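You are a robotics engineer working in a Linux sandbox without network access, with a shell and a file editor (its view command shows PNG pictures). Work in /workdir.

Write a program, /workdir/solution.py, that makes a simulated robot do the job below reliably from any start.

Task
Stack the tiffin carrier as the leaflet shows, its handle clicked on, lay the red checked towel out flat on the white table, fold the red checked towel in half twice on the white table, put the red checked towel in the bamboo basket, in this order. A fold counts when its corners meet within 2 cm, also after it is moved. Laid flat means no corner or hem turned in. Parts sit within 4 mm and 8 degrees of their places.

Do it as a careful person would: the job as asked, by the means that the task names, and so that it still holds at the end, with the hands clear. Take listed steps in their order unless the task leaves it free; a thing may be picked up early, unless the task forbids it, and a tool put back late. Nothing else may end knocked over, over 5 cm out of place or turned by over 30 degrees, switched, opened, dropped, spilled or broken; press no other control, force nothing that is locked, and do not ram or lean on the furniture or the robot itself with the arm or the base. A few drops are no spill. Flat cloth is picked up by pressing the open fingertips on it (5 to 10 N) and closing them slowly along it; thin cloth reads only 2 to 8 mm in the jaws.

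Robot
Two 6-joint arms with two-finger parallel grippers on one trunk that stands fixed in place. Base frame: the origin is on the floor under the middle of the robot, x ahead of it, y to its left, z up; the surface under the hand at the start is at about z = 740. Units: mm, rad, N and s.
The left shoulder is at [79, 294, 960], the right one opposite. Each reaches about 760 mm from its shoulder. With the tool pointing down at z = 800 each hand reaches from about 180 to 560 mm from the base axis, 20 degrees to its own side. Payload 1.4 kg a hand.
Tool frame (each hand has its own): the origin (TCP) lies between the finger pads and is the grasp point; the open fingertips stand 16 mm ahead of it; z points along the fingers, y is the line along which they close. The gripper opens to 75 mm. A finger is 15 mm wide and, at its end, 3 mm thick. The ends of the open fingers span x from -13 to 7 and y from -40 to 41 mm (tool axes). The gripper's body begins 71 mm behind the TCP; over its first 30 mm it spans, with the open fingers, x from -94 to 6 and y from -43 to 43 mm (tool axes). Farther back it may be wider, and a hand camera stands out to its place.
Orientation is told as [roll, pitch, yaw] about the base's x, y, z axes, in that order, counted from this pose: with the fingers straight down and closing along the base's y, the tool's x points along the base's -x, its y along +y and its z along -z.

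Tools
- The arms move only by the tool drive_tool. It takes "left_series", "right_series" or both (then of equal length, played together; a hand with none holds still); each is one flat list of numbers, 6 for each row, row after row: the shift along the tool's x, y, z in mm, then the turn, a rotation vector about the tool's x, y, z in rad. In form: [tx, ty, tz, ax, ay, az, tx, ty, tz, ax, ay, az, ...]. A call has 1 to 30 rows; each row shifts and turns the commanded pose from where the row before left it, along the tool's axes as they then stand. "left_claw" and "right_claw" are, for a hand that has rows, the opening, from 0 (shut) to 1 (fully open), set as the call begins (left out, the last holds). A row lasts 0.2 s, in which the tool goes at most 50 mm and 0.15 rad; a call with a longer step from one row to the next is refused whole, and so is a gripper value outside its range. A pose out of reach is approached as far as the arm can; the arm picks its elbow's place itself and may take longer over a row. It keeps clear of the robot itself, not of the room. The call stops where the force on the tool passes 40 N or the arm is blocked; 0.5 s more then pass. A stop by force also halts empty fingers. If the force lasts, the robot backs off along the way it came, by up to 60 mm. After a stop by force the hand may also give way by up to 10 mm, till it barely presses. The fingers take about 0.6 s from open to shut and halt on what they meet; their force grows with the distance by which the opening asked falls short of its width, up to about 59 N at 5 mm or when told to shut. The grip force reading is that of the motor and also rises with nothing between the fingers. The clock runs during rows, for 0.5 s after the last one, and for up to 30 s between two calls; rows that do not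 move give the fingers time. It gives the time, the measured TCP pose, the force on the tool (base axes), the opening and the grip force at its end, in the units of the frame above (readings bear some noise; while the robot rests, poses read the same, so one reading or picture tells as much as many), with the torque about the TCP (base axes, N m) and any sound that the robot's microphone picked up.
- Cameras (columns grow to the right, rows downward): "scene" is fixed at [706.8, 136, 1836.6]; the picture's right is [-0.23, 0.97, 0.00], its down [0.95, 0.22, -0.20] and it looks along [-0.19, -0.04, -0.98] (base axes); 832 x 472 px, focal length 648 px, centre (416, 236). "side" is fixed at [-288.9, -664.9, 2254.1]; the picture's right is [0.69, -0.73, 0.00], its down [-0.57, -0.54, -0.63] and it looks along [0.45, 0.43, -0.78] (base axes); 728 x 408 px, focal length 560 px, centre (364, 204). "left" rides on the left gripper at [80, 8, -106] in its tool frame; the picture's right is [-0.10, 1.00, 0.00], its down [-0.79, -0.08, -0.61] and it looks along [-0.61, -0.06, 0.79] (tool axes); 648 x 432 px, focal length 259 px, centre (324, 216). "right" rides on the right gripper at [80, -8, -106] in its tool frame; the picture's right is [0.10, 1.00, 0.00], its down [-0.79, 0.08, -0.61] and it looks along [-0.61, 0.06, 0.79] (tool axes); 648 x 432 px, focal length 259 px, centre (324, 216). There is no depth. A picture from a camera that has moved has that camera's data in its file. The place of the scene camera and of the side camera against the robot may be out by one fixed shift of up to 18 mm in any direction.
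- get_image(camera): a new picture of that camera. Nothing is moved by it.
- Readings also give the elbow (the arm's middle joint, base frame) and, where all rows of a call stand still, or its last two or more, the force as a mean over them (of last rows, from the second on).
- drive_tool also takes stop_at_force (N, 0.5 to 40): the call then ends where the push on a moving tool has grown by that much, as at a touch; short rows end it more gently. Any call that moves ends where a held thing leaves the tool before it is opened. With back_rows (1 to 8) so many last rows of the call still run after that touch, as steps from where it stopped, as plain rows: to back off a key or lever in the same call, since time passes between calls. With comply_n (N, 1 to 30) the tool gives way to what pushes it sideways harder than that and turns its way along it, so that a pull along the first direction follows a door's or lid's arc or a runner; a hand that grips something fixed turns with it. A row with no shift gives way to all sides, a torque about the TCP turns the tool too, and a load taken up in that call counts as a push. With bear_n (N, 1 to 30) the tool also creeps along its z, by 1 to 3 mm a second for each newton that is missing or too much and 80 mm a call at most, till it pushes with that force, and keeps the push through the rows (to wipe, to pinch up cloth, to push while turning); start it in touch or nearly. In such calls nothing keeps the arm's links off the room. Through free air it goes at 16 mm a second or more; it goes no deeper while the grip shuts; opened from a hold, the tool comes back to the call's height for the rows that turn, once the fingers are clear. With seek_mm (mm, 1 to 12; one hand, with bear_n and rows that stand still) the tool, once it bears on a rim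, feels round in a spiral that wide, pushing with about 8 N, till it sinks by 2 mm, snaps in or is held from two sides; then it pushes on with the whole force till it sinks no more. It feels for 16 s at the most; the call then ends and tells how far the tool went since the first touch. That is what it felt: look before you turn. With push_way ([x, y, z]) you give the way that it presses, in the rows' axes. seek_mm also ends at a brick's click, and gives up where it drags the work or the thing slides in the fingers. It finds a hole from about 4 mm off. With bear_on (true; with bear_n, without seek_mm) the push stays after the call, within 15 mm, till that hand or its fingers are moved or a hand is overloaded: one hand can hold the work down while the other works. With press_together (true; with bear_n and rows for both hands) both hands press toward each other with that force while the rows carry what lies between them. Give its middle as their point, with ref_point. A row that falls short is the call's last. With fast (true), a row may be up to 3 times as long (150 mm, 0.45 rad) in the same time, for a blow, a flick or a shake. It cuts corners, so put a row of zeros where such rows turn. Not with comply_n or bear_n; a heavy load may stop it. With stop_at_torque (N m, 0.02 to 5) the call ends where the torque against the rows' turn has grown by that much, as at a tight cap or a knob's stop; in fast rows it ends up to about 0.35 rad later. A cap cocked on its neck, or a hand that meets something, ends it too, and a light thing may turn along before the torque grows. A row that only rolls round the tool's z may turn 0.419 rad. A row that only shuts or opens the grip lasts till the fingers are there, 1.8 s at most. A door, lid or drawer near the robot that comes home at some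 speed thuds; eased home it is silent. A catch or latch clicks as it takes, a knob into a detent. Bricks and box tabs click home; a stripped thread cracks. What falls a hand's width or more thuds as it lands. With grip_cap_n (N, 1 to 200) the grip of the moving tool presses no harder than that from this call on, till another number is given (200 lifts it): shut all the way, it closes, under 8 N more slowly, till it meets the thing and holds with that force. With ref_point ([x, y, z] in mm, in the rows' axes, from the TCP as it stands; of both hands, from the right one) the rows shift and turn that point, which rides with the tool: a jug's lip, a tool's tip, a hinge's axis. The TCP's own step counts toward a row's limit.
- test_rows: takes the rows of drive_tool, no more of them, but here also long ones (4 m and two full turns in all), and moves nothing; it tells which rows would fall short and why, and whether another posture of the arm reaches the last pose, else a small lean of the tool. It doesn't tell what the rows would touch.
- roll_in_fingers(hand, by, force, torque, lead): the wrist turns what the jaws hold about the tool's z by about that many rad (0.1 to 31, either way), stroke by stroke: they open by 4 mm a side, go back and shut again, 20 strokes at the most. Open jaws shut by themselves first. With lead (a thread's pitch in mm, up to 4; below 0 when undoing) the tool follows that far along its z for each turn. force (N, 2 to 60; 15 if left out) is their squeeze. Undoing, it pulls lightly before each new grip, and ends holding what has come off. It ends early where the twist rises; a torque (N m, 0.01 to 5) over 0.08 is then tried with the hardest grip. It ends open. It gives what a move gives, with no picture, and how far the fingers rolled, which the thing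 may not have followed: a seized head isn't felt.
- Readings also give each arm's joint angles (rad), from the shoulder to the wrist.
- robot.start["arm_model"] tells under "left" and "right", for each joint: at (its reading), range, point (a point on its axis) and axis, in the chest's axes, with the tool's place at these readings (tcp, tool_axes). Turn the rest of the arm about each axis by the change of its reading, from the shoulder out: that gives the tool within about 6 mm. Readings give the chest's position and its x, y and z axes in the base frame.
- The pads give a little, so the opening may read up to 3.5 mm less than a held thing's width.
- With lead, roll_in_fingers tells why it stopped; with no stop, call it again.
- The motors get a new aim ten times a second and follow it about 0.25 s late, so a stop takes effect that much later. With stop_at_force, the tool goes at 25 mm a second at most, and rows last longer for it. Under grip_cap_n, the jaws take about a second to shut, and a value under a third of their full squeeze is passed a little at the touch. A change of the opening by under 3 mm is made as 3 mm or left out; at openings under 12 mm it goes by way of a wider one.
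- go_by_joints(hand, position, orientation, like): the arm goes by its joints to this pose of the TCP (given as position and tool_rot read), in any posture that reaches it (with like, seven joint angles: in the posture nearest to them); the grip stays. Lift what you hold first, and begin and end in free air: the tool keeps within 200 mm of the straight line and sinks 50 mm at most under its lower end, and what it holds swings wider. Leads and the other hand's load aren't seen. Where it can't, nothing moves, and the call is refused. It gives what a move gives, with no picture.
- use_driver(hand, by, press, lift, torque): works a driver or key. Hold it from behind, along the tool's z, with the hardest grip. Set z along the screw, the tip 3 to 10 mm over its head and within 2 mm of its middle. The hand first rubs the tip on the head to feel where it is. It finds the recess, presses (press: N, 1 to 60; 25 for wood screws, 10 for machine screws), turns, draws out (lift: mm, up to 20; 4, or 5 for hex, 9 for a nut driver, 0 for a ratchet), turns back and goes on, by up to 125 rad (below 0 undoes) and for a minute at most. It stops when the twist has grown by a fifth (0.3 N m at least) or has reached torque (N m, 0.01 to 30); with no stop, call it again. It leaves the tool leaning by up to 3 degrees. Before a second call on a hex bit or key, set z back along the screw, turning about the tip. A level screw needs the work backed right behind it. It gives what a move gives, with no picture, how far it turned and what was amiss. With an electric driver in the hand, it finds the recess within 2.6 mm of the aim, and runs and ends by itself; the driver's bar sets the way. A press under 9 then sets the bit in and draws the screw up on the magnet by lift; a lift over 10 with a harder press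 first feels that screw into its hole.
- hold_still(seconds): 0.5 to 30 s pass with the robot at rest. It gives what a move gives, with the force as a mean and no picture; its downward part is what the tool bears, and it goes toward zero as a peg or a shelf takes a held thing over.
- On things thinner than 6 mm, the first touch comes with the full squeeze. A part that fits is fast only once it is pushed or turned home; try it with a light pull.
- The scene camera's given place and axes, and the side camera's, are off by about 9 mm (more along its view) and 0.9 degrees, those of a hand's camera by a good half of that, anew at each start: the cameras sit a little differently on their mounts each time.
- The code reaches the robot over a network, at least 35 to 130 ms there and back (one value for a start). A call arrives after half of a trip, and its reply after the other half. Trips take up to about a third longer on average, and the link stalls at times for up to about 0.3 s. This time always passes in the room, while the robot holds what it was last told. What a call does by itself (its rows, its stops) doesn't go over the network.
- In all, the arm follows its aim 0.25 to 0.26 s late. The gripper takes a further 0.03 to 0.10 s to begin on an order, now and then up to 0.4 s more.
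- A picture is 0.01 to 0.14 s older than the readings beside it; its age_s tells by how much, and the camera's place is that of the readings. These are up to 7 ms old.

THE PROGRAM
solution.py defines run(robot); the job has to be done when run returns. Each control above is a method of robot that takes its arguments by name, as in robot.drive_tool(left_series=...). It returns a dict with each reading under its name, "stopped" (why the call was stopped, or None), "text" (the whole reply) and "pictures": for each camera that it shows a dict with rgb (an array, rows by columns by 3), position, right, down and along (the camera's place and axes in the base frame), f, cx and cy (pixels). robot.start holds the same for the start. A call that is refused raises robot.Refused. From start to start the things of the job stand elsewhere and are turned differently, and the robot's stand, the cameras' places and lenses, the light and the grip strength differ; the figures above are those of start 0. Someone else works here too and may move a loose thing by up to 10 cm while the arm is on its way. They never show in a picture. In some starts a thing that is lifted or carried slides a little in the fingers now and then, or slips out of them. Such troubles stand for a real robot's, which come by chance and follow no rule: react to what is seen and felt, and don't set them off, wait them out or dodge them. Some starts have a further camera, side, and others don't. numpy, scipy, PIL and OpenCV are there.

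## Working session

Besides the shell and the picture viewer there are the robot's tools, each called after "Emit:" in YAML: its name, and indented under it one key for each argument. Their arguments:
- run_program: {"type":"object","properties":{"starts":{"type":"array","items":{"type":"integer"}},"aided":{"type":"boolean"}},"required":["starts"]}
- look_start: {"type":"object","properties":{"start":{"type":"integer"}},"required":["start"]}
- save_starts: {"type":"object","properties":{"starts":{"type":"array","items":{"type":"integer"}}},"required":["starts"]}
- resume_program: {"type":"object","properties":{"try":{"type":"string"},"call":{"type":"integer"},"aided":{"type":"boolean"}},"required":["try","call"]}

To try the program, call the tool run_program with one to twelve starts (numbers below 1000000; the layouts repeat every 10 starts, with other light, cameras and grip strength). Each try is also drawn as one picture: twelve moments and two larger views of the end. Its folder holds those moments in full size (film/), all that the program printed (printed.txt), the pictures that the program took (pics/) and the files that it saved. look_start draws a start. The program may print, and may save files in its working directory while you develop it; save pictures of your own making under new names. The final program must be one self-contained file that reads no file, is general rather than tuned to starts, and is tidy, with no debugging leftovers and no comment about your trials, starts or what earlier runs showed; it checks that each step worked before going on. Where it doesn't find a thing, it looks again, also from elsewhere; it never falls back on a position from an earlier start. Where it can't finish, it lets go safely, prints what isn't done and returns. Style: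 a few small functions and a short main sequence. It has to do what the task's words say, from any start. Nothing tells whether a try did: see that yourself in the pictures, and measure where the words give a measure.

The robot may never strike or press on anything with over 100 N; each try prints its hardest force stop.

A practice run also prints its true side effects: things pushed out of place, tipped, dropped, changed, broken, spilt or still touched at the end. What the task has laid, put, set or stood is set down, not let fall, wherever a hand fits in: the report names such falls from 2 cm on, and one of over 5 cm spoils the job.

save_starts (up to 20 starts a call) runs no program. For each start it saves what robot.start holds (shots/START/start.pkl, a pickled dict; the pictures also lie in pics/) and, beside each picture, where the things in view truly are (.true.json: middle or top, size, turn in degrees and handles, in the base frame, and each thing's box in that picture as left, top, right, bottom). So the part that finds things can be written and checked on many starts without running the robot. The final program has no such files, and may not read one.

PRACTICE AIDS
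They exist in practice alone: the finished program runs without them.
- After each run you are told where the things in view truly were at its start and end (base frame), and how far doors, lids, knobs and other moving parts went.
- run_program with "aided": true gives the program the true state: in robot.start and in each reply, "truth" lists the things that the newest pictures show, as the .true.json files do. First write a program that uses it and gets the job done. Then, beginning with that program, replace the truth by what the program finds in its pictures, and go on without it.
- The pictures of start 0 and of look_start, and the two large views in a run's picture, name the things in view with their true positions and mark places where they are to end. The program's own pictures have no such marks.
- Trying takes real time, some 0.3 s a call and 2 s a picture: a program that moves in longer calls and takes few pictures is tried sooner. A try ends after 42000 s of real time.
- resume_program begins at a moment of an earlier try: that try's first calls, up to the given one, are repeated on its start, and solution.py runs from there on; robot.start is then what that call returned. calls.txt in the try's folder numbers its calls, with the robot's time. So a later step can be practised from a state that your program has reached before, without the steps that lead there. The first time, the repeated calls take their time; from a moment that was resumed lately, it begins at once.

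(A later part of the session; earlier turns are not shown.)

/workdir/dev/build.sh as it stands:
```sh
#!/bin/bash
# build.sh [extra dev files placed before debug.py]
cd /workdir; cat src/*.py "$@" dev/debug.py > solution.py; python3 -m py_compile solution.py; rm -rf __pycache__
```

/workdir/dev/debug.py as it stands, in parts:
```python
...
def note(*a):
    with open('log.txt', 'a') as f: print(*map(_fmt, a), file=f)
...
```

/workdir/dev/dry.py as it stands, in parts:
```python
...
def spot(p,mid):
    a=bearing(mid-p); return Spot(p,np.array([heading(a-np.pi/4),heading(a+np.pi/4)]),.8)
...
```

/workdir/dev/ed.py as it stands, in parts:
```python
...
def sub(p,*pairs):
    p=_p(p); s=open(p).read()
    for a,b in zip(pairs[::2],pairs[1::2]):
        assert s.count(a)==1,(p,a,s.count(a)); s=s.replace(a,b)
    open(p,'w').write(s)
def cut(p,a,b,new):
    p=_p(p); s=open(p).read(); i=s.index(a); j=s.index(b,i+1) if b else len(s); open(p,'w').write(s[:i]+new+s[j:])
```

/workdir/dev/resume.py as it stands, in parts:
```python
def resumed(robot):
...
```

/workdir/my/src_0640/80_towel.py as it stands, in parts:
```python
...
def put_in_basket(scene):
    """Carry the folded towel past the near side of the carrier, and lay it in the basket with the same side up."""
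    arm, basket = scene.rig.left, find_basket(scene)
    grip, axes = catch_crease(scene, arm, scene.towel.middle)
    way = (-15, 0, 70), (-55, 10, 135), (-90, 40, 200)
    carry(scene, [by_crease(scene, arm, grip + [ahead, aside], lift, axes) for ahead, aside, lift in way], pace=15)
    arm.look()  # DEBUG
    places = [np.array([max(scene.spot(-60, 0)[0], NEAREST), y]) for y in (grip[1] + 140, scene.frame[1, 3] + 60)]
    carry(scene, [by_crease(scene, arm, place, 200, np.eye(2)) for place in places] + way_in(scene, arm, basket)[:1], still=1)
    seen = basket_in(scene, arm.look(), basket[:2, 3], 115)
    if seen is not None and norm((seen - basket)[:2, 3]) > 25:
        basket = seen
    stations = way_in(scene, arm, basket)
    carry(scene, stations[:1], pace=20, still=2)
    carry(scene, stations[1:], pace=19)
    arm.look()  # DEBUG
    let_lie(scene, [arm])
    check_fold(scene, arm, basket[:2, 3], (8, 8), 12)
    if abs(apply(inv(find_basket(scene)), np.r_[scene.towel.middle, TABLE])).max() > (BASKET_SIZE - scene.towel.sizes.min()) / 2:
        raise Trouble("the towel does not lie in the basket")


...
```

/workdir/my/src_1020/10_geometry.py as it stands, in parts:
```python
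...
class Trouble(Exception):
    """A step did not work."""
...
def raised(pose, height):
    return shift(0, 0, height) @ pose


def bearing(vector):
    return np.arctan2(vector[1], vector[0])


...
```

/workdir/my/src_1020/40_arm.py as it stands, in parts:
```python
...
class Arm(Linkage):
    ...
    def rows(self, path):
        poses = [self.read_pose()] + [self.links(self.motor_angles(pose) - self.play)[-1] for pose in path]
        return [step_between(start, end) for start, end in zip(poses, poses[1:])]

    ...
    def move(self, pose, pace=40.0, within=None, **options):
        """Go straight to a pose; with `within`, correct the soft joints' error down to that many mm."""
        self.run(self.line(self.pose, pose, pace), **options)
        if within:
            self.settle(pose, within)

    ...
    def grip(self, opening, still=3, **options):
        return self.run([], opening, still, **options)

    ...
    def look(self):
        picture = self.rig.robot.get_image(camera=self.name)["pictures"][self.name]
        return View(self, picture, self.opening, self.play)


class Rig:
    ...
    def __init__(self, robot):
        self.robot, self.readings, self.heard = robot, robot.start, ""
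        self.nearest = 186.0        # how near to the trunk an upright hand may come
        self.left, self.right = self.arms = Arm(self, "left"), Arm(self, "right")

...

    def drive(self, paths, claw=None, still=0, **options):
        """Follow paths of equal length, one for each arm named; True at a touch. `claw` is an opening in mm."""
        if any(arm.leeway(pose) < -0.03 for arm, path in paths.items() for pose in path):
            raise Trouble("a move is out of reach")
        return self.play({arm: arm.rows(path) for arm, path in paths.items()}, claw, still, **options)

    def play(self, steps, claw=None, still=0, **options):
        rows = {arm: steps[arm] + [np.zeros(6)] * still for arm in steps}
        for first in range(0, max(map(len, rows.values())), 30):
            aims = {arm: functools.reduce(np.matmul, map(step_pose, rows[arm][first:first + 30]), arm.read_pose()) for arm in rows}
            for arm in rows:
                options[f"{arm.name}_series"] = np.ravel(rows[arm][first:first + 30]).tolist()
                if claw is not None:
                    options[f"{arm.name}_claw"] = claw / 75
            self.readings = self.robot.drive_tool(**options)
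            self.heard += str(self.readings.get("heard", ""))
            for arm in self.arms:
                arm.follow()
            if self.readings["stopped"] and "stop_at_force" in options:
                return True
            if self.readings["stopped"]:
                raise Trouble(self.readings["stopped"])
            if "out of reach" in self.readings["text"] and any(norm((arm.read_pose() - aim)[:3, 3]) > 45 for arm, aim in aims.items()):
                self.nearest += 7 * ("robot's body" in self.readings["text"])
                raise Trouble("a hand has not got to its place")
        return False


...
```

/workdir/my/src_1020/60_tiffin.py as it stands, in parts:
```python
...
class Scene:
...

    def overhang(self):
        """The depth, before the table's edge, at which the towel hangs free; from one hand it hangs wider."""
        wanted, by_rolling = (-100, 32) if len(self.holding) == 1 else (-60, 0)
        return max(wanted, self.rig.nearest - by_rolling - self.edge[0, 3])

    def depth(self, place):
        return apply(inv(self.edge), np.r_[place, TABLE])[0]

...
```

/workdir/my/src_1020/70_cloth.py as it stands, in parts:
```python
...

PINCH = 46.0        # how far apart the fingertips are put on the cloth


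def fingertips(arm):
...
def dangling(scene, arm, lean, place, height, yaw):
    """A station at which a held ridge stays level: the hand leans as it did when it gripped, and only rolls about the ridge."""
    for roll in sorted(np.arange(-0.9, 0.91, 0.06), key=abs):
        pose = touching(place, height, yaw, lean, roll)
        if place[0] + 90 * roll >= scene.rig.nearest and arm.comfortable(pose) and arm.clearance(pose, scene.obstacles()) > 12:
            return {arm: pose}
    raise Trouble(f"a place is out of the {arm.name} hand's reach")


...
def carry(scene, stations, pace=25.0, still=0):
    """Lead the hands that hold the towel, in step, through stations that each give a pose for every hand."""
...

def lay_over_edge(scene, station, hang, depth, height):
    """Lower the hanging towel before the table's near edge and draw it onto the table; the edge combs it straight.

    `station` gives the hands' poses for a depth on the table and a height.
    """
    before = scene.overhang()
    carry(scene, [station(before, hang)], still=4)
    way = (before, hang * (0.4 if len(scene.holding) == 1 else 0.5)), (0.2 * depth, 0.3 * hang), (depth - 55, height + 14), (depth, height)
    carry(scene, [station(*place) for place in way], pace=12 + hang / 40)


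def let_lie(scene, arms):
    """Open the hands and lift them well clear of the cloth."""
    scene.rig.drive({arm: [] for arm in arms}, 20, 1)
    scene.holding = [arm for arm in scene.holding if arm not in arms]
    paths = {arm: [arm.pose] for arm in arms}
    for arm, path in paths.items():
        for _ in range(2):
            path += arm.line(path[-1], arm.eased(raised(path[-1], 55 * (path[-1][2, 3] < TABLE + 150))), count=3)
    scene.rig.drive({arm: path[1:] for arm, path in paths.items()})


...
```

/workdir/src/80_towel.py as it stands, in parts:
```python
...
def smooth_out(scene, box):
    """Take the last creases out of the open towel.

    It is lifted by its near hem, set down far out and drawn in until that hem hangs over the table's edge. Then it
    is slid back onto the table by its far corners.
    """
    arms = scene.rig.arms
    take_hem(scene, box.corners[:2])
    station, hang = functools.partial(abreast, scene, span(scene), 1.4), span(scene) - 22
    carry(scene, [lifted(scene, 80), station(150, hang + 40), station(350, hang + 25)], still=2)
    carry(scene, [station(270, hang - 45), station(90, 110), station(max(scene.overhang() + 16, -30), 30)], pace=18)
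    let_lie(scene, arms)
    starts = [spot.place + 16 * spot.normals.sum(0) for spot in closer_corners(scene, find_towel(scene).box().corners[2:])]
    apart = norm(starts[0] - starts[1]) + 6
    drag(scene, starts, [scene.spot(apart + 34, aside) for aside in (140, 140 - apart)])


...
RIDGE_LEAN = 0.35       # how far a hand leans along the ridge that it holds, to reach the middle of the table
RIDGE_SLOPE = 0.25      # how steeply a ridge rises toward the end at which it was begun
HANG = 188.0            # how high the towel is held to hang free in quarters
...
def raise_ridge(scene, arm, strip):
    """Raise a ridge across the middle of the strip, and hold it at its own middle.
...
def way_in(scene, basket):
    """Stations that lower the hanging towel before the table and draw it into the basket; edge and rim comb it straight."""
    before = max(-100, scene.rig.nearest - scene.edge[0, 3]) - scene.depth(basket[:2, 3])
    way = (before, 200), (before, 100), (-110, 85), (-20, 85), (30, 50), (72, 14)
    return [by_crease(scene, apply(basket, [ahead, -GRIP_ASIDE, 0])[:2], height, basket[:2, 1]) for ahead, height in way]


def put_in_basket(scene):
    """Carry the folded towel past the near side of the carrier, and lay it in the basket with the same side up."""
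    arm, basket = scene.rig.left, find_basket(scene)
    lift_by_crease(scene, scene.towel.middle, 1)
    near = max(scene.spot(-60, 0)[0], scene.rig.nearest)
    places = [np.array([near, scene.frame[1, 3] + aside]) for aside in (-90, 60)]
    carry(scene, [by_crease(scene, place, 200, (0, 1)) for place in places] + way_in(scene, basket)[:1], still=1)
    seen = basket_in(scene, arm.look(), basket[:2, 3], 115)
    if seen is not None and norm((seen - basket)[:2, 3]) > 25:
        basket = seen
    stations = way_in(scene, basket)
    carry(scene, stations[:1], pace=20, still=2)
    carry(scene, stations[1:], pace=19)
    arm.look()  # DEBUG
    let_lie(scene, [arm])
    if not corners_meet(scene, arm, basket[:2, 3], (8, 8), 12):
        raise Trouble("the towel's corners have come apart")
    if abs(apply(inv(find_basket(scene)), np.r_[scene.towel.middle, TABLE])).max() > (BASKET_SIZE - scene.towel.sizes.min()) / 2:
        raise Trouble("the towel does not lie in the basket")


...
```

```bash
cd /workdir/dev; cat zc.py; cat f11.py; for s in 111:1255 111:1212 108:919; do awk -v n=${s#*:} '/^   \. /{k=$2} k>=n-9 && k<=n+2' ../runs/073_start${s%:*}/log.txt | cut -c1-140; echo; done
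```

```text
# zc.py run start n n n ... [cN]: crops round the fingertips
from lib import *
d=rundir(int(sys.argv[1]),sys.argv[2]); A=sys.argv[3:]; c=[int(a[1:]) for a in A if a[0]=='c'] or [5]
N=[n for a in A if a[0].isdigit() for n in looks(d) if int(a.split('-')[0])<=n<=int(a.split('-')[-1])]
mont([lab(cv2.resize(getview(d,n).raw[90:270,224:424],None,fx=1.5,fy=1.5,interpolation=cv2.INTER_CUBIC),n) for n in N],'/workdir/my/a.png',c[0],1)
# catches: heights while straddling, roll, opening, movement of the corners
from lib import *
for d in sorted(x for r in sys.argv[1:] for x in glob.glob('/workdir/runs/%03d_start*'%int(r))):
    Z=None
    for l in open(d+'/log.txt'):
        if 'TRUE red' in l: C=np.array(eval(l[l.index('(')+1:l.index(']]')+2]))
        if l.startswith('crease'): Z=[]; C0=C; cr=l.split()[1]
        if l.startswith('   . ') and Z is not None: h=l.split()[2]; n=l.split()[1]; P=PP(l[l.index('<'):]); Z.append('%.0f'%(P[2,3]-740)); r=re.search(r' r(-?[\d.]+)>',l)[1]
        if l.startswith('took') and Z:
            o=np.argsort(-C0[:,2]); print(d[-3:],n,h,'r'+r,'x%d'%P[0,3],'z',*Z[1:],'op',l.split()[1][:3],'moved',(C-C0)[o,0]); Z=None
   . 1246 l t1731 n3 <257.8 187.5 1000.2 | y-27.7 p-5.8 r0.0> F [1.7,-2.4,0.8] op 0.00
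   look 1247 left
towel 1245,1247 ([312.2,20.8] 0.83) ([311.8,184.8] 0.21) ([474.6,21.9] 0.13) ([475.8,158.3] 0.00)
   . 1248 l t1733 n9 <458.3 98.4 815.8 | y-89.3 p0.1 r-0.3> F [-5.5,3.4,0.5] op 0.00
   look 1249 left
crease 0.43 36 4.40
   . 1250 l t1734 n1 <462.3 94.2 798.6 | y-89.9 p-0.1 r-0.1> F [-0.2,0.9,0.3] op 45.60
   . 1251 l t1735 n2 <463.1 93.3 762.5 | y-90.1 p-0.1 r0.2> F [-0.1,-0.8,0.5] op 45.60
   . 1252 l t1736 n3 <461.3 94.3 750.5 | y-90.2 p0.1 r-0.2> F [0.3,0.1,0.1] op 45.60
   look 1253 left
   . 1254 l t1738 n1 <461.6 94.2 749.1 | y-90.2 p0.0 r0.0> F [0.3,-0.1,1.0] op 19.70
      TRUE red checked towel ([[317,20,749],[310,22,748],[312,16,745],[312,23,741]],0.25,761)
   . 1255 l t1743 n1 <461.2 95.0 750.7 | y-90.3 p0.2 r-0.1> F [-0.8,0.2,0.7] op 3.00
      TRUE red checked towel ([[341,8,747],[311,21,749],[313,15,745],[313,22,741]],0.25,774)
   look 1256 left
took 3.00 1256
   . 1257 l t1748 n16 <373.5 94.9 933.3 | y-90.4 p0.4 r-0.5> F [0.6,0.1,0.2] op 3.00
      TRUE red checked towel ([[384,15,808],[378,30,774],[384,25,773],[398,44,772]],08,952)
      TRUE red checked towel ([[392,15,809],[387,31,775],[395,26,774],[404,43,773]],08,953)
   look 1258 left

   . 1203 l t1684 n4 <387.6 45.1 979.7 | y-36.7 p-16.5 r-0.3> F [3.3,-2.3,1.6] op 0.00
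   look 1204 left
towel 1200,1202,1204 ([318.6,-14.3] 0.80) ([484.9,-21.0] 0.25) ([325.3,148.5] 0.23) ([487.0,119.9] 0.00)
   . 1205 l t1686 n10 <472.9 48.5 816.3 | y-92.7 p-0.4 r3.3> F [-5.9,5.0,-0.9] op 0.00
   look 1206 left
crease 0.54 38 3.71
   . 1207 l t1688 n1 <474.2 53.8 797.6 | y-92.5 p0.3 r0.4> F [0.2,0.0,0.2] op 45.60
   . 1208 l t1689 n2 <474.8 53.6 764.3 | y-92.5 p0.0 r0.6> F [1.3,-1.4,1.1] op 45.60
   . 1209 l t1690 n3 <472.9 53.4 751.8 | y-92.5 p0.0 r-0.3> F [0.1,0.8,0.2] op 45.60
   look 1210 left
   . 1211 l t1691 n1 <472.3 53.0 749.9 | y-92.4 p0.0 r-0.6> F [-1.2,1.0,0.3] op 19.70
   . 1212 l t1693 n1 <472.9 53.1 748.8 | y-92.5 p-0.1 r-0.4> F [0.4,-0.1,-0.5] op 3.40
      TRUE red checked towel ([[322,-15,748],[314,-12,746],[322,-19,744],[329,-19,741]],0.25,765)
   look 1213 left
took 3.40 1213
   . 1214 l t1696 n16 <383.5 58.1 935.0 | y-92.3 p0.2 r2.4> F [2.1,-0.3,-0.4] op 3.40
      TRUE red checked towel ([[371,-8,785],[379,1,774],[387,-14,775],[391,-10,776]],06,946)
      TRUE red checked towel ([[382,-8,785],[388,1,774],[396,-14,775],[401,-10,776]],06,946)
   look 1215 left

   . 910 l t1252 n4 <269.3 183.8 1001.7 | y-27.2 p0.8 r0.0> F [2.4,-0.7,1.6] op 0.00
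   look 911 left
towel 907,909,911 ([466.2,187.8] 0.85) ([302.6,183.9] 0.83) ([469.4,21.8] 0.82) ([303.1,20.1] 0.78)
   . 912 l t1255 n15 <457.1 100.9 818.9 | y88.1 p0.3 r-0.3> F [0.5,-0.9,0.7] op 0.00
   look 913 left
crease -1.12 35 2.01
   . 914 l t1257 n1 <457.2 96.5 797.6 | y88.1 p0.3 r-0.2> F [1.1,0.3,-0.2] op 46.20
   . 915 l t1258 n2 <456.3 96.4 760.2 | y88.0 p-0.2 r-0.2> F [-0.9,-0.3,0.7] op 46.20
   . 916 l t1259 n3 <456.2 96.3 749.3 | y87.7 p-0.3 r0.4> F [2.7,-0.8,-0.8] op 46.20
      TRUE red checked towel ([[312,16,746],[312,22,741],[313,22,750],[310,21,746]],0.27,755)
   look 917 left
   . 918 l t1265 n1 <457.0 95.9 749.1 | y87.7 p-0.2 r0.3> F [-0.7,-0.2,-0.1] op 20.20
      TRUE red checked towel ([[312,16,746],[312,22,741],[313,22,750],[310,21,746]],0.26,755)
   . 919 l t1270 n1 <457.6 95.5 749.8 | y87.7 p-0.2 r0.3> F [0.6,0.1,0.5] op 4.40
      TRUE red checked towel ([[313,17,746],[314,23,741],[314,23,750],[311,21,746]],0.26,760)
   look 920 left
took 4.40 920
   . 921 l t1274 n16 <367.3 97.4 935.7 | y82.8 p-0.3 r0.6> F [3.2,-1.3,0.1] op 4.20
      TRUE red checked towel ([[364,36,767],[379,30,772],[345,40,779],[354,47,767]],08,945)
      TRUE red checked towel ([[370,36,767],[385,31,772],[350,39,779],[359,47,767]],07,945)
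   look 922 left
```

```bash
cd /workdir; grep -n "grip_cap" src/*.py | cut -c1-200; for f in runs/*/solution.py; do if grep -q "grip_cap" $f; then echo -n "$(dirname $f | cut -c6-8):$(grep -o 'grip_cap_n=[A-Za-z0-9_.]*' $f | sort -u | cut -d= -f2 | tr '\n' ',') "; echo; fi; done | sort -u | tr '\n' ' '; cd dev; python3 zc.py 73 111 1210 1213 1215 1253 1256 1258 c3
```

```text
(no output)
```

View /workdir/my/a.png

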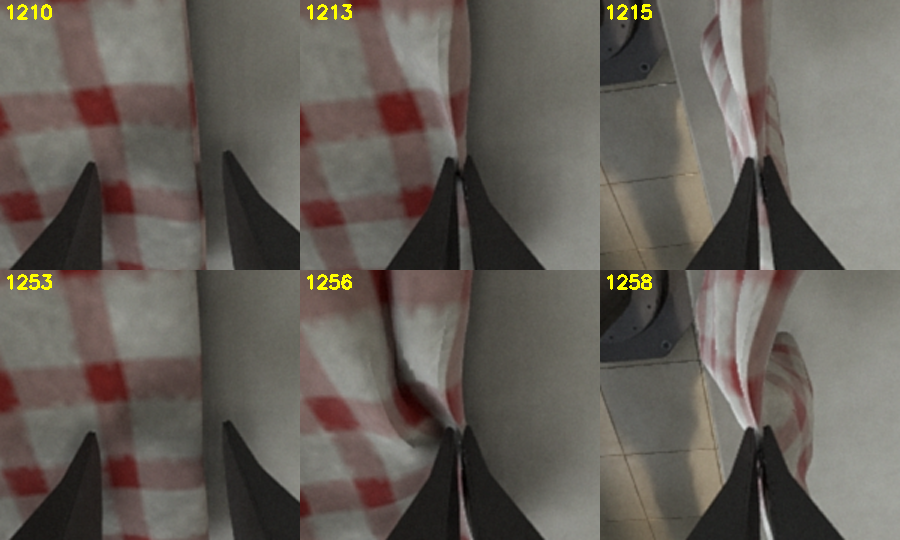

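```bash
cd /workdir/dev; cat resume.py x25.py ed.py; ls ../runs/*/state*.pkl | wc -l
```

```text
def resumed(robot):
    import glob, pickle
    import os; S = [pickle.load(open(f, 'rb')) for f in glob.glob('/workdir/runs/*_%s/state*.pkl' % os.getcwd().split('_')[-1])]
    S = min(S, key=lambda s: norm(np.subtract(s['pos'], robot.start['left_position'])) + norm(np.subtract(s.get('rpos', robot.start['right_position']), robot.start['right_position'])) + 0.01 * ('rpos' not in s))
    robot.start['pictures'] = {h: dict(position=[0, 0, 0]) for h in ('left', 'right')}
    scene = Scene(Rig(robot))
    for arm, f, m in zip(scene.rig.arms, S['faults'], S['mounts']): arm.faults, arm.mount = f, m
    scene.frame, scene.edge = S['frame'], S['edge']
    scene.mounted, scene.loose = scene.loose, []
    for part in scene.mounted: part.pose = raised(scene.frame, part.seat)
    robot.truth = {**S['truth'], **robot.truth}; robot.n = globals().get('CALL', S['n'])
    if S.get('box'): scene.towel = Box(*S['box'][:4], [Spot(*s) for s in S['box'][4]])
    scene.gauge = scene.frame[:2, 3] - S['truth']['tiffin frame']['centre'][:2] if S['truth'] else 0
    note('resumed', S['n'], scene.frame, scene.edge, scene.gauge)
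    return scene
def snap(scene, cams=('scene',)):
    r = scene.rig.robot
    for c in cams:
        p = r.get_image(camera=c)['pictures'][c]['rgb']; cv2.imwrite('s%03d_%s.png' % (r.n, c), np.asarray(p)[..., ::-1]); note('snap', r.n)
def true_corners(scene):
    return np.array(scene.rig.robot.truth['red checked towel']['own_corners'])[:, :2] + scene.gauge
def tip(pose): return apply(pose, TIP)
def run(robot):
    scene = resumed(robot); left = scene.rig.left
    for a in scene.rig.arms: scene.touches[a] += [0.5] * 3
    note('STEP', 'fold_again'); fold_again(scene); place = scene.towel.middle
    for _ in range(3):
        lift_by_crease(scene, place, -1)
        place = lay_quarters(scene, left, 0.0, 146, 135)
    corners_meet(scene, left, place, (8, 8), 8)
    note('STEP', 'put_in_basket'); put_in_basket(scene)
import glob
def _p(p): return '/workdir/'+p if '/' in p else glob.glob('/workdir/src/'+p+'*')[0]
def sub(p,*pairs):
    p=_p(p); s=open(p).read()
    for a,b in zip(pairs[::2],pairs[1::2]):
        assert s.count(a)==1,(p,a,s.count(a)); s=s.replace(a,b)
    open(p,'w').write(s)
def cut(p,a,b,new):
    p=_p(p); s=open(p).read(); i=s.index(a); j=s.index(b,i+1) if b else len(s); open(p,'w').write(s[:i]+new+s[j:])
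797
```

```bash
cd /workdir/dev; grep -n "nearest\|overhang" ../src/*.py dry.py | cut -c1-170; cat > e.py <<'EOF'
from ed import *
sub('40_arm','''        self.nearest = 186.0        # how near to the trunk an upright hand may come
''','','''                self.nearest += 7 * ("robot's body" in self.readings["text"])
''','','''    def drive(self, paths,''','''    def reaches(self, poses):
        """Whether the robot itself would let the hands go straight to these poses."""
        series = {f"{arm.name}_series": np.ravel(arm.rows([pose])).tolist() for arm, pose in poses.items()}
        return "robot's body" not in self.robot.test_rows(**series)["text"]

    def drive(self, paths,''')
cut('60_tiffin','    def overhang(self):','    def depth(self','')
sub('70_cloth','place[0] + 90 * roll >= scene.rig.nearest and ','',
'''PINCH = 46.0        # how far apart the fingertips are put on the cloth
''','''PINCH = 46.0        # how far apart the fingertips are put on the cloth
NEAREST = 184.0     # how far ahead the towel must hang to stay clear of the robot's stand
''')
cut('70_cloth','def lay_over_edge','def let_lie','''def overhang(scene, station, wanted, height):
    """The depth before the table's edge, as near to the wanted one as the robot's stand allows for hands at a height.

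    `station` gives the hands' poses for a depth on the table and a height.
    """
    for depth in np.arange(max(wanted, NEAREST - scene.edge[0, 3]), 40, 4):
        if scene.rig.reaches(station(depth - 3, height)):
            return depth
    raise Trouble("there is no room before the table")


def lay_over_edge(scene, station, hang, depth, height):
    """Lower the hanging towel before the table's near edge and draw it onto the table; the edge combs it straight."""
    wanted, wider, low = (-90, 15, 0.4 * hang) if len(scene.holding) == 1 else (-60, 0, 0.5 * hang)
    before = overhang(scene, station, wanted, low)
    carry(scene, [station(before - wider, hang)], still=4)
    way = (before - wider, 0.75 * hang), (before, low), (0.2 * depth, 0.3 * hang), (depth - 55, height + 14), (depth, height)
    carry(scene, [station(*place) for place in way], pace=12 + hang / 40)


''')
sub('80_towel','station(max(scene.overhang() + 16, -30), 30)','station(overhang(scene, station, -30, 30), 30)',
'max(-100, scene.rig.nearest - scene.edge[0, 3])','max(-100, NEAREST - scene.edge[0, 3])','max(scene.spot(-60, 0)[0], scene.rig.nearest)','max(scene.spot(-60, 0)[0], NEAREST)')
EOF
python3 e.py
cat > x31.py <<'EOF'
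def run(robot):
    scene = resumed(robot); left, right = scene.rig.arms
    for a in scene.rig.arms: scene.touches[a] += [0.5] * 3
    note('STEP', 'fold_again'); strip, lean = scene.towel, RIDGE_LEAN - RIDGE_SLOPE
    raise_ridge(scene, right, strip)
    right.grip(20, 1); right.move(raised(right.pose, 11), pace=10, within=2); right.grip(0, 1); note('walk', right.opening, right.look().n)
    carry(scene, [dangling(scene, right, lean, strip.middle, HANG, bearing(strip.axes[0]))], pace=15, still=1); right.look()
    aside = min(10 - scene.spot(0, 0)[1], 140)
    def station(d, h): return dangling(scene, right, lean, scene.spot(d, aside), h, np.pi / 2)
    for k in range(3):
        lay_over_edge(scene, station, HANG, 132, 10); note('LANDED'); right.look()
        right.grip(20, 1); note('LANDED'); right.look()
        if k == 2: break
        lean = 0.0
        right.move(station(132, 11)[right], pace=10, within=2); right.grip(0, 1); note('took', right.opening, right.look().n)
        carry(scene, [station(117, 70), station(77, 135), station(40, HANG + 12)], pace=15); right.look()
    let_lie(scene, [right]); note('LANDED')
EOF
./build.sh dev/resume.py dev/x31.py
```

```text
../src/40_arm.py:111:        self.nearest = 186.0        # how near to the trunk an upright hand may come
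../src/40_arm.py:140:                self.nearest += 7 * ("robot's body" in self.readings["text"])
../src/60_tiffin.py:36:    def overhang(self):
../src/60_tiffin.py:39:        return max(wanted, self.rig.nearest - by_rolling - self.edge[0, 3])
../src/70_cloth.py:29:    """A layer of several pictures laid out over the table, each cell from the nearest camera that sees it."""
../src/70_cloth.py:237:        if place[0] + 90 * roll >= scene.rig.nearest and arm.comfortable(pose) and arm.clearance(pose, scene.obstacles()) > 12:
../src/70_cloth.py:280:    before = scene.overhang()
../src/80_towel.py:129:    carry(scene, [station(270, hang - 45), station(90, 110), station(max(scene.overhang() + 16, -30), 30)], pace=18)
../src/80_towel.py:366:    before = max(-100, scene.rig.nearest - scene.edge[0, 3]) - scene.depth(basket[:2, 3])
../src/80_towel.py:375:    near = max(scene.spot(-60, 0)[0], scene.rig.nearest)
```

Emit:
resume_program:
  try: "042_start65"
  call: 554
  aided: true

```text
start 65: the program ran to its end; ended at 867 s after 63 calls; force stops 0; side effects: none; picture: runs/076_start65/film.png
truly, at the start (base frame, mm): tiffin frame middle [416.0, 352.0, 831.0], turned -90.0 degrees; rice tier middle [466.0, 29.0, 766.0], turned 1.0 degrees; rendang tier middle [439.0, 195.0, 766.0], turned 175.0 degrees; green bean tier middle [569.0, 353.0, 766.0], turned -97.0 degrees; tiffin lid middle [642.0, 22.0, 753.0], turned 119.0 degrees; tiffin handle middle [580.0, 185.0, 749.0], turned -99.0 degrees; red checked towel middle [466.0, -245.0, 760.0], its own corners [[522.0, -164.0, 751.0], [500.0, -269.0, 741.0], [382.0, -347.0, 741.0], [472.0, -179.0, 741.0]], 20% lying open; white table top [737.0, 340.0, 740.0], turned -90.0 degrees; towel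 basket top [479.0, 593.0, 744.0], turned -92.0 degrees
truly, at the end (base frame, mm): tiffin frame middle [416.0, 351.0, 831.0], turned -90.0 degrees; rice tier middle [415.0, 350.0, 770.0], turned 90.0 degrees; rendang tier middle [415.0, 350.0, 816.0], turned -89.0 degrees; green bean tier middle [415.0, 350.0, 862.0], turned -89.0 degrees; tiffin lid middle [417.0, 352.0, 895.0], turned 114.0 degrees; tiffin handle middle [416.0, 351.0, 923.0], turned 91.0 degrees; red checked towel middle [365.0, 35.0, 741.0], its own corners [[301.0, 36.0, 726.0], [306.0, -41.0, 708.0], [305.0, -44.0, 711.0], [297.0, -40.0, 713.0]], 23% lying open; white table top [737.0, 340.0, 740.0], turned -90.0 degrees; towel basket top [479.0, 593.0, 744.0], turned -92.0 degrees; bamboo basket middle [479.0, 593.0, 757.0], turned -92.0 degrees
```

```bash
cd /workdir/dev; python3 f10.py 76; cut -c1-130 ../runs/076_start65/log.txt | awk '/^walk/{p=1} p' | grep -v "^   look" | tail -75
```

```text
076:65@0 
    w2.7 H -6,-6,1 > D18 2,2 6,7 10,11 z11 > D17 2,2 6,7 10,11 z10 
    t3.0 H -9,-10,-6 > D18 5,4 9,4 13,7 z11 > D19 4,3 12,3 13,5 z13 
    t3.0 H -31,-29,-28 > D80 -5,-76 2,-79 9,-76 z20 > D81 -3,-76 5,-80 7,-77 z18 > D81 -4,-76 4,-80 5,-77 z18 
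   . 574 r t809 n3 <442.9 -41.4 774.4 | y-0.4 p-20.1 r-0.0> F [-0.3,-0.5,-1.5] op 3.50
      TRUE red checked towel ([[390,113,745],[401,-189,746],[405,-189,742],[392,113,741]],0.42,806)
   . 575 r t810 n1 <442.5 -41.7 774.5 | y-0.4 p-20.0 r-0.1> F [-0.9,-0.4,-0.6] op 26.50
      TRUE red checked towel ([[390,113,745],[402,-190,746],[405,-190,742],[392,113,741]],0.42,787)
   . 576 r t812 n3 <421.8 -42.0 758.1 | y-0.4 p-19.9 r-0.2> F [2.0,1.8,-1.4] op 26.50
      TRUE red checked towel ([[390,113,745],[402,-190,746],[405,-190,742],[392,113,741]],0.42,786)
   . 577 r t812 n1 <421.8 -41.5 758.6 | y-0.5 p-20.3 r0.3> F [1.5,-0.1,0.1] op 3.50
      TRUE red checked towel ([[388,108,744],[399,-185,746],[402,-184,741],[389,108,741]],0.41,792)
walk 3.50 578
   . 579 r t814 n1 <421.8 -41.5 758.8 | y-0.6 p-20.3 r0.3> F [1.2,0.7,0.2] op 19.70
      TRUE red checked towel ([[388,109,744],[399,-185,746],[402,-184,741],[389,109,741]],0.41,790)
   . 580 r t815 n2 <420.7 -41.6 767.4 | y-0.5 p-20.2 r0.3> F [-0.5,-0.1,-0.8] op 19.70
   . 581 r t816 n1 <421.6 -41.6 770.6 | y-0.5 p-20.4 r0.2> F [3.8,1.8,-0.8] op 19.70
   . 582 r t817 n1 <421.5 -41.6 770.4 | y-0.5 p-20.4 r0.1> F [0.3,-0.1,-0.1] op 2.70
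      TRUE red checked towel ([[388,109,744],[399,-185,746],[402,-184,741],[389,109,741]],0.41,791)
walk 2.70 583
   . 584 r t820 n12 <421.6 -39.9 934.8 | y-0.5 p-6.4 r0.1> F [-2.9,-0.4,-1.4] op 2.70
      TRUE red checked towel ([[379,-43,771],[397,-81,773],[392,-71,766],[387,-41,765]],08,945)
      TRUE red checked towel ([[379,-34,771],[394,-74,772],[386,-62,765],[385,-33,765]],08,945)
   . 587 r t824 n16 <197.3 8.0 926.5 | y88.8 p-5.5 r0.4> F [0.3,1.2,-0.4] op 2.70
      TRUE red checked towel ([[223,-32,762],[259,-12,766],[247,-18,758],[221,-26,757]],08,940)
   . 588 r t829 n24 <430.6 17.1 756.7 | y90.9 p-6.4 r-0.0> F [-5.3,-5.8,2.0] op 2.70
      TRUE red checked towel ([[289,-56,739],[299,-45,728],[295,-49,729],[291,-54,732]],0.24,770)
LANDED
      TRUE red checked towel ([[289,-56,740],[298,-45,729],[294,-49,730],[290,-54,733]],0.24,770)
   . 590 r t830 n1 <433.3 17.7 754.7 | y91.1 p-6.3 r-0.3> F [-0.9,-0.2,-0.2] op 19.70
      TRUE red checked towel ([[289,-56,738],[299,-45,728],[295,-49,729],[291,-54,731]],0.25,764)
LANDED
   . 592 r t832 n1 <436.4 4.0 749.1 | y90.2 p0.0 r0.3> F [-0.9,-1.8,-0.1] op 19.70
      TRUE red checked towel ([[289,-56,736],[299,-45,727],[296,-49,727],[292,-54,729]],0.25,760)
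   . 593 r t832 n1 <433.4 8.5 749.6 | y89.7 p0.1 r-0.1> F [-1.0,-0.6,-0.4] op 19.70
      TRUE red checked towel ([[289,-57,735],[299,-46,726],[296,-50,726],[292,-55,729]],0.24,760)
   . 594 r t833 n1 <433.6 8.7 748.8 | y89.7 p0.1 r-0.1> F [1.1,1.1,2.2] op 3.00
      TRUE red checked towel ([[288,-58,735],[298,-47,725],[295,-52,726],[291,-56,729]],0.24,761)
took 3.00 595
   . 596 r t838 n17 <342.1 8.9 936.7 | y90.0 p0.4 r-2.7> F [3.9,3.9,0.3] op 3.00
      TRUE red checked towel ([[366,-50,781],[407,-25,777],[388,-25,772],[367,-30,772]],08,948)
      TRUE red checked towel ([[365,-51,782],[401,-30,776],[385,-27,772],[368,-28,773]],07,949)
   . 599 r t840 n10 <197.0 12.2 928.7 | y90.3 p0.4 r-0.6> F [1.1,1.6,0.1] op 3.00
      TRUE red checked towel ([[224,-31,772],[257,-25,768],[237,-22,764],[217,-25,765]],07,941)
   . 600 r t846 n24 <429.3 11.4 753.3 | y90.1 p-0.6 r0.2> F [-4.4,-3.2,-0.9] op 3.00
      TRUE red checked towel ([[297,-61,721],[310,-54,710],[306,-57,714],[302,-57,715]],0.21,765)
LANDED
      TRUE red checked towel ([[290,-61,731],[300,-54,714],[299,-57,718],[292,-57,724]],0.23,765)
   . 602 r t847 n1 <431.2 12.0 753.3 | y90.0 p-0.7 r0.2> F [-5.9,-4.8,0.8] op 20.00
      TRUE red checked towel ([[294,-60,723],[307,-55,710],[306,-57,713],[298,-57,717]],0.24,757)
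LANDED
      TRUE red checked towel ([[294,-60,722],[309,-55,709],[307,-57,713],[299,-57,716]],0.23,757)
   . 604 r t848 n1 <435.2 8.8 752.5 | y89.9 p-0.3 r-0.2> F [-1.1,-0.6,0.2] op 20.00
      TRUE red checked towel ([[294,-60,722],[308,-55,709],[307,-57,713],[299,-57,717]],0.23,757)
   . 605 r t849 n1 <434.1 6.3 749.8 | y89.9 p0.3 r-0.0> F [4.4,3.6,0.0] op 20.00
      TRUE red checked towel ([[294,-60,723],[308,-55,709],[307,-57,713],[299,-57,717]],0.23,757)
   . 606 r t850 n1 <433.1 5.4 749.2 | y89.9 p0.4 r0.2> F [0.5,1.6,0.8] op 3.00
      TRUE red checked towel ([[298,-61,737],[300,-53,716],[299,-56,720],[294,-57,724]],0.23,777)
      TRUE red checked towel ([[298,-61,737],[301,-53,716],[299,-56,720],[294,-57,724]],0.23,777)
took 3.00 607
   . 608 r t854 n17 <343.0 7.2 935.1 | y89.8 p0.3 r-2.9> F [2.0,2.3,0.4] op 3.00
      TRUE red checked towel ([[366,2,797],[383,-34,770],[375,-34,769],[364,-31,767]],08,947)
      TRUE red checked towel ([[370,1,798],[384,-34,770],[376,-33,769],[365,-29,767]],08,947)
   . 611 r t857 n10 <199.2 9.8 928.2 | y90.2 p0.4 r-0.6> F [1.1,1.3,1.4] op 3.00
      TRUE red checked towel ([[225,2,792],[243,-32,765],[234,-31,763],[225,-27,761]],08,941)
   . 612 r t863 n24 <429.2 15.4 754.2 | y90.2 p-0.6 r0.2> F [-6.6,-5.6,-0.4] op 3.00
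      TRUE red checked towel ([[300,36,727],[309,-40,707],[302,-43,713],[295,-40,716]],0.23,769)
LANDED
      TRUE red checked towel ([[301,36,727],[305,-41,708],[304,-44,712],[296,-40,715]],0.23,769)
   . 614 r t864 n1 <430.9 14.6 753.9 | y90.1 p-0.6 r0.2> F [-2.2,-1.0,0.7] op 20.00
      TRUE red checked towel ([[301,36,725],[308,-41,707],[306,-44,711],[298,-40,712]],0.23,770)
LANDED
      TRUE red checked towel ([[301,36,726],[305,-41,708],[304,-44,711],[296,-40,713]],0.23,770)
   . 616 r t865 n1 <430.9 14.6 753.9 | y90.1 p-0.6 r0.2> F [-1.4,-1.2,-0.3] op 20.00
      TRUE red checked towel ([[301,36,725],[306,-41,708],[305,-44,711],[297,-40,713]],0.23,770)
   . 617 r t867 n6 <431.4 14.4 855.8 | y90.2 p-3.4 r-2.8> F [-3.2,-2.6,-1.1] op 20.00
      TRUE red checked towel ([[301,36,726],[306,-41,708],[305,-44,711],[297,-40,713]],0.23,770)
LANDED
real 265.67
```

```bash
cd /workdir/dev; cat > x31.py <<'EOF'
def run(robot):
    scene = resumed(robot); left, right = scene.rig.arms
    for a in scene.rig.arms: scene.touches[a] += [0.5] * 3
    note('STEP', 'fold_again'); strip, lean = scene.towel, RIDGE_LEAN - RIDGE_SLOPE
    raise_ridge(scene, right, strip)
    right.grip(20, 1); right.move(raised(right.pose, 11), pace=10, within=2); right.grip(0, 1); note('walk', right.opening, right.look().n)
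    carry(scene, [dangling(scene, right, lean, strip.middle, HANG + 10, bearing(strip.axes[0]))], pace=15, still=1); right.look()
    aside = min(0 - scene.spot(0, 0)[1], 140)
    def station(d, h): return dangling(scene, right, lean, scene.spot(d, aside), h, np.pi / 2)
    for k, (height, lean) in enumerate(((10, 0.1), (5, 0.1), (8, 0.2), (8, 0.0))):
        if k:
            carry(scene, [station(135, 70), station(95, 135), station(60, HANG + 12)], pace=15); note('took', right.opening); right.look()
        lay_over_edge(scene, station, HANG + 10, 156, height); right.look(); note('LANDED')
    let_lie(scene, [right]); note('LANDED')
EOF
./build.sh dev/resume.py dev/x31.py
```

```text
(no output)
```

Emit:
resume_program:
  try: "042_start65"
  call: 554
  aided: true

```text
start 65: the program ran to its end; ended at 867 s after 55 calls; force stops 0; side effects: none; picture: runs/077_start65/film.png
truly, at the start (base frame, mm): tiffin frame middle [416.0, 352.0, 831.0], turned -90.0 degrees; rice tier middle [466.0, 29.0, 766.0], turned 1.0 degrees; rendang tier middle [439.0, 195.0, 766.0], turned 175.0 degrees; green bean tier middle [569.0, 353.0, 766.0], turned -97.0 degrees; tiffin lid middle [642.0, 22.0, 753.0], turned 119.0 degrees; tiffin handle middle [580.0, 185.0, 749.0], turned -99.0 degrees; red checked towel middle [466.0, -245.0, 760.0], its own corners [[522.0, -164.0, 751.0], [500.0, -269.0, 741.0], [382.0, -347.0, 741.0], [472.0, -179.0, 741.0]], 20% lying open; white table top [737.0, 340.0, 740.0], turned -90.0 degrees; towel basket top [479.0, 593.0, 744.0], turned -92.0 degrees
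truly, at the end (base frame, mm): tiffin frame middle [416.0, 351.0, 831.0], turned -90.0 degrees; rice tier middle [415.0, 350.0, 770.0], turned 90.0 degrees; rendang tier middle [415.0, 350.0, 816.0], turned -89.0 degrees; green bean tier middle [415.0, 350.0, 862.0], turned -89.0 degrees; tiffin lid middle [417.0, 352.0, 895.0], turned 114.0 degrees; tiffin handle middle [416.0, 351.0, 923.0], turned 91.0 degrees; red checked towel middle [394.0, 8.0, 744.0], its own corners [[307.0, -68.0, 751.0], [319.0, -66.0, 741.0], [311.0, -66.0, 743.0], [307.0, -67.0, 744.0]], 26% lying open; white table top [737.0, 340.0, 740.0], turned -90.0 degrees; towel basket top [479.0, 593.0, 744.0], turned -92.0 degrees; bamboo basket middle [479.0, 593.0, 757.0], turned -92.0 degrees
```

```bash
cd /workdir/dev; python3 f10.py 77; cut -c1-130 ../runs/077_start65/log.txt | grep -v "^   look" | grep -B3 LANDED | tail -45
```

```text
077:65@0 
    w3.0 H -4,-6,3 > D15 1,0 6,2 13,-1 z9 
    t2.7 H -5,-7,-1 > D15 1,1 5,2 11,2 z10 
    t2.7 H -4,-5,2 > D15 1,1 5,1 12,2 z10 
    t2.7 H -5,-6,0 > D16 1,1 5,2 13,2 z10 > D15 0,1 4,2 12,2 z10 
      TRUE red checked towel ([[197,-37,768],[259,-30,773],[238,-31,764],[207,-36,765]],08,950)
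   . 588 r t826 n25 <455.4 6.9 759.2 | y90.7 p-6.3 r-0.1> F [-4.7,-2.3,1.6] op 2.70
      TRUE red checked towel ([[306,-60,750],[319,-61,741],[312,-58,742],[307,-60,742]],0.24,772)
LANDED
--
   . 594 r t839 n26 <452.9 4.2 755.3 | y90.0 p-6.5 r-0.3> F [-5.1,-4.9,1.7] op 2.70
      TRUE red checked towel ([[305,-63,751],[316,-61,741],[310,-61,742],[305,-62,744]],0.24,770)
      TRUE red checked towel ([[305,-63,751],[316,-61,741],[310,-61,742],[306,-62,744]],0.24,770)
LANDED
--
      TRUE red checked towel ([[194,-30,770],[240,-28,769],[225,-27,764],[198,-27,766]],08,954)
   . 600 r t851 n25 <456.3 2.2 755.5 | y90.3 p-12.2 r-0.6> F [-6.0,-4.6,2.1] op 2.70
      TRUE red checked towel ([[309,-56,751],[321,-54,741],[314,-55,743],[310,-55,744]],0.24,772)
LANDED
--
      TRUE red checked towel ([[201,-40,774],[255,-37,774],[235,-36,768],[204,-36,769]],08,953)
   . 606 r t864 n25 <453.1 6.9 757.0 | y89.8 p-0.9 r-3.0> F [-5.2,-4.2,1.5] op 2.70
      TRUE red checked towel ([[306,-68,751],[319,-66,741],[311,-66,743],[307,-67,744]],0.24,770)
LANDED
--
      TRUE red checked towel ([[306,-68,751],[319,-66,741],[311,-66,743],[307,-67,744]],0.25,770)
   . 609 r t867 n6 <454.4 6.7 855.9 | y90.6 p-3.3 r-6.3> F [0.7,1.3,-0.5] op 19.70
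      TRUE red checked towel ([[307,-68,751],[319,-66,741],[311,-66,743],[307,-67,744]],0.26,762)
LANDED
```

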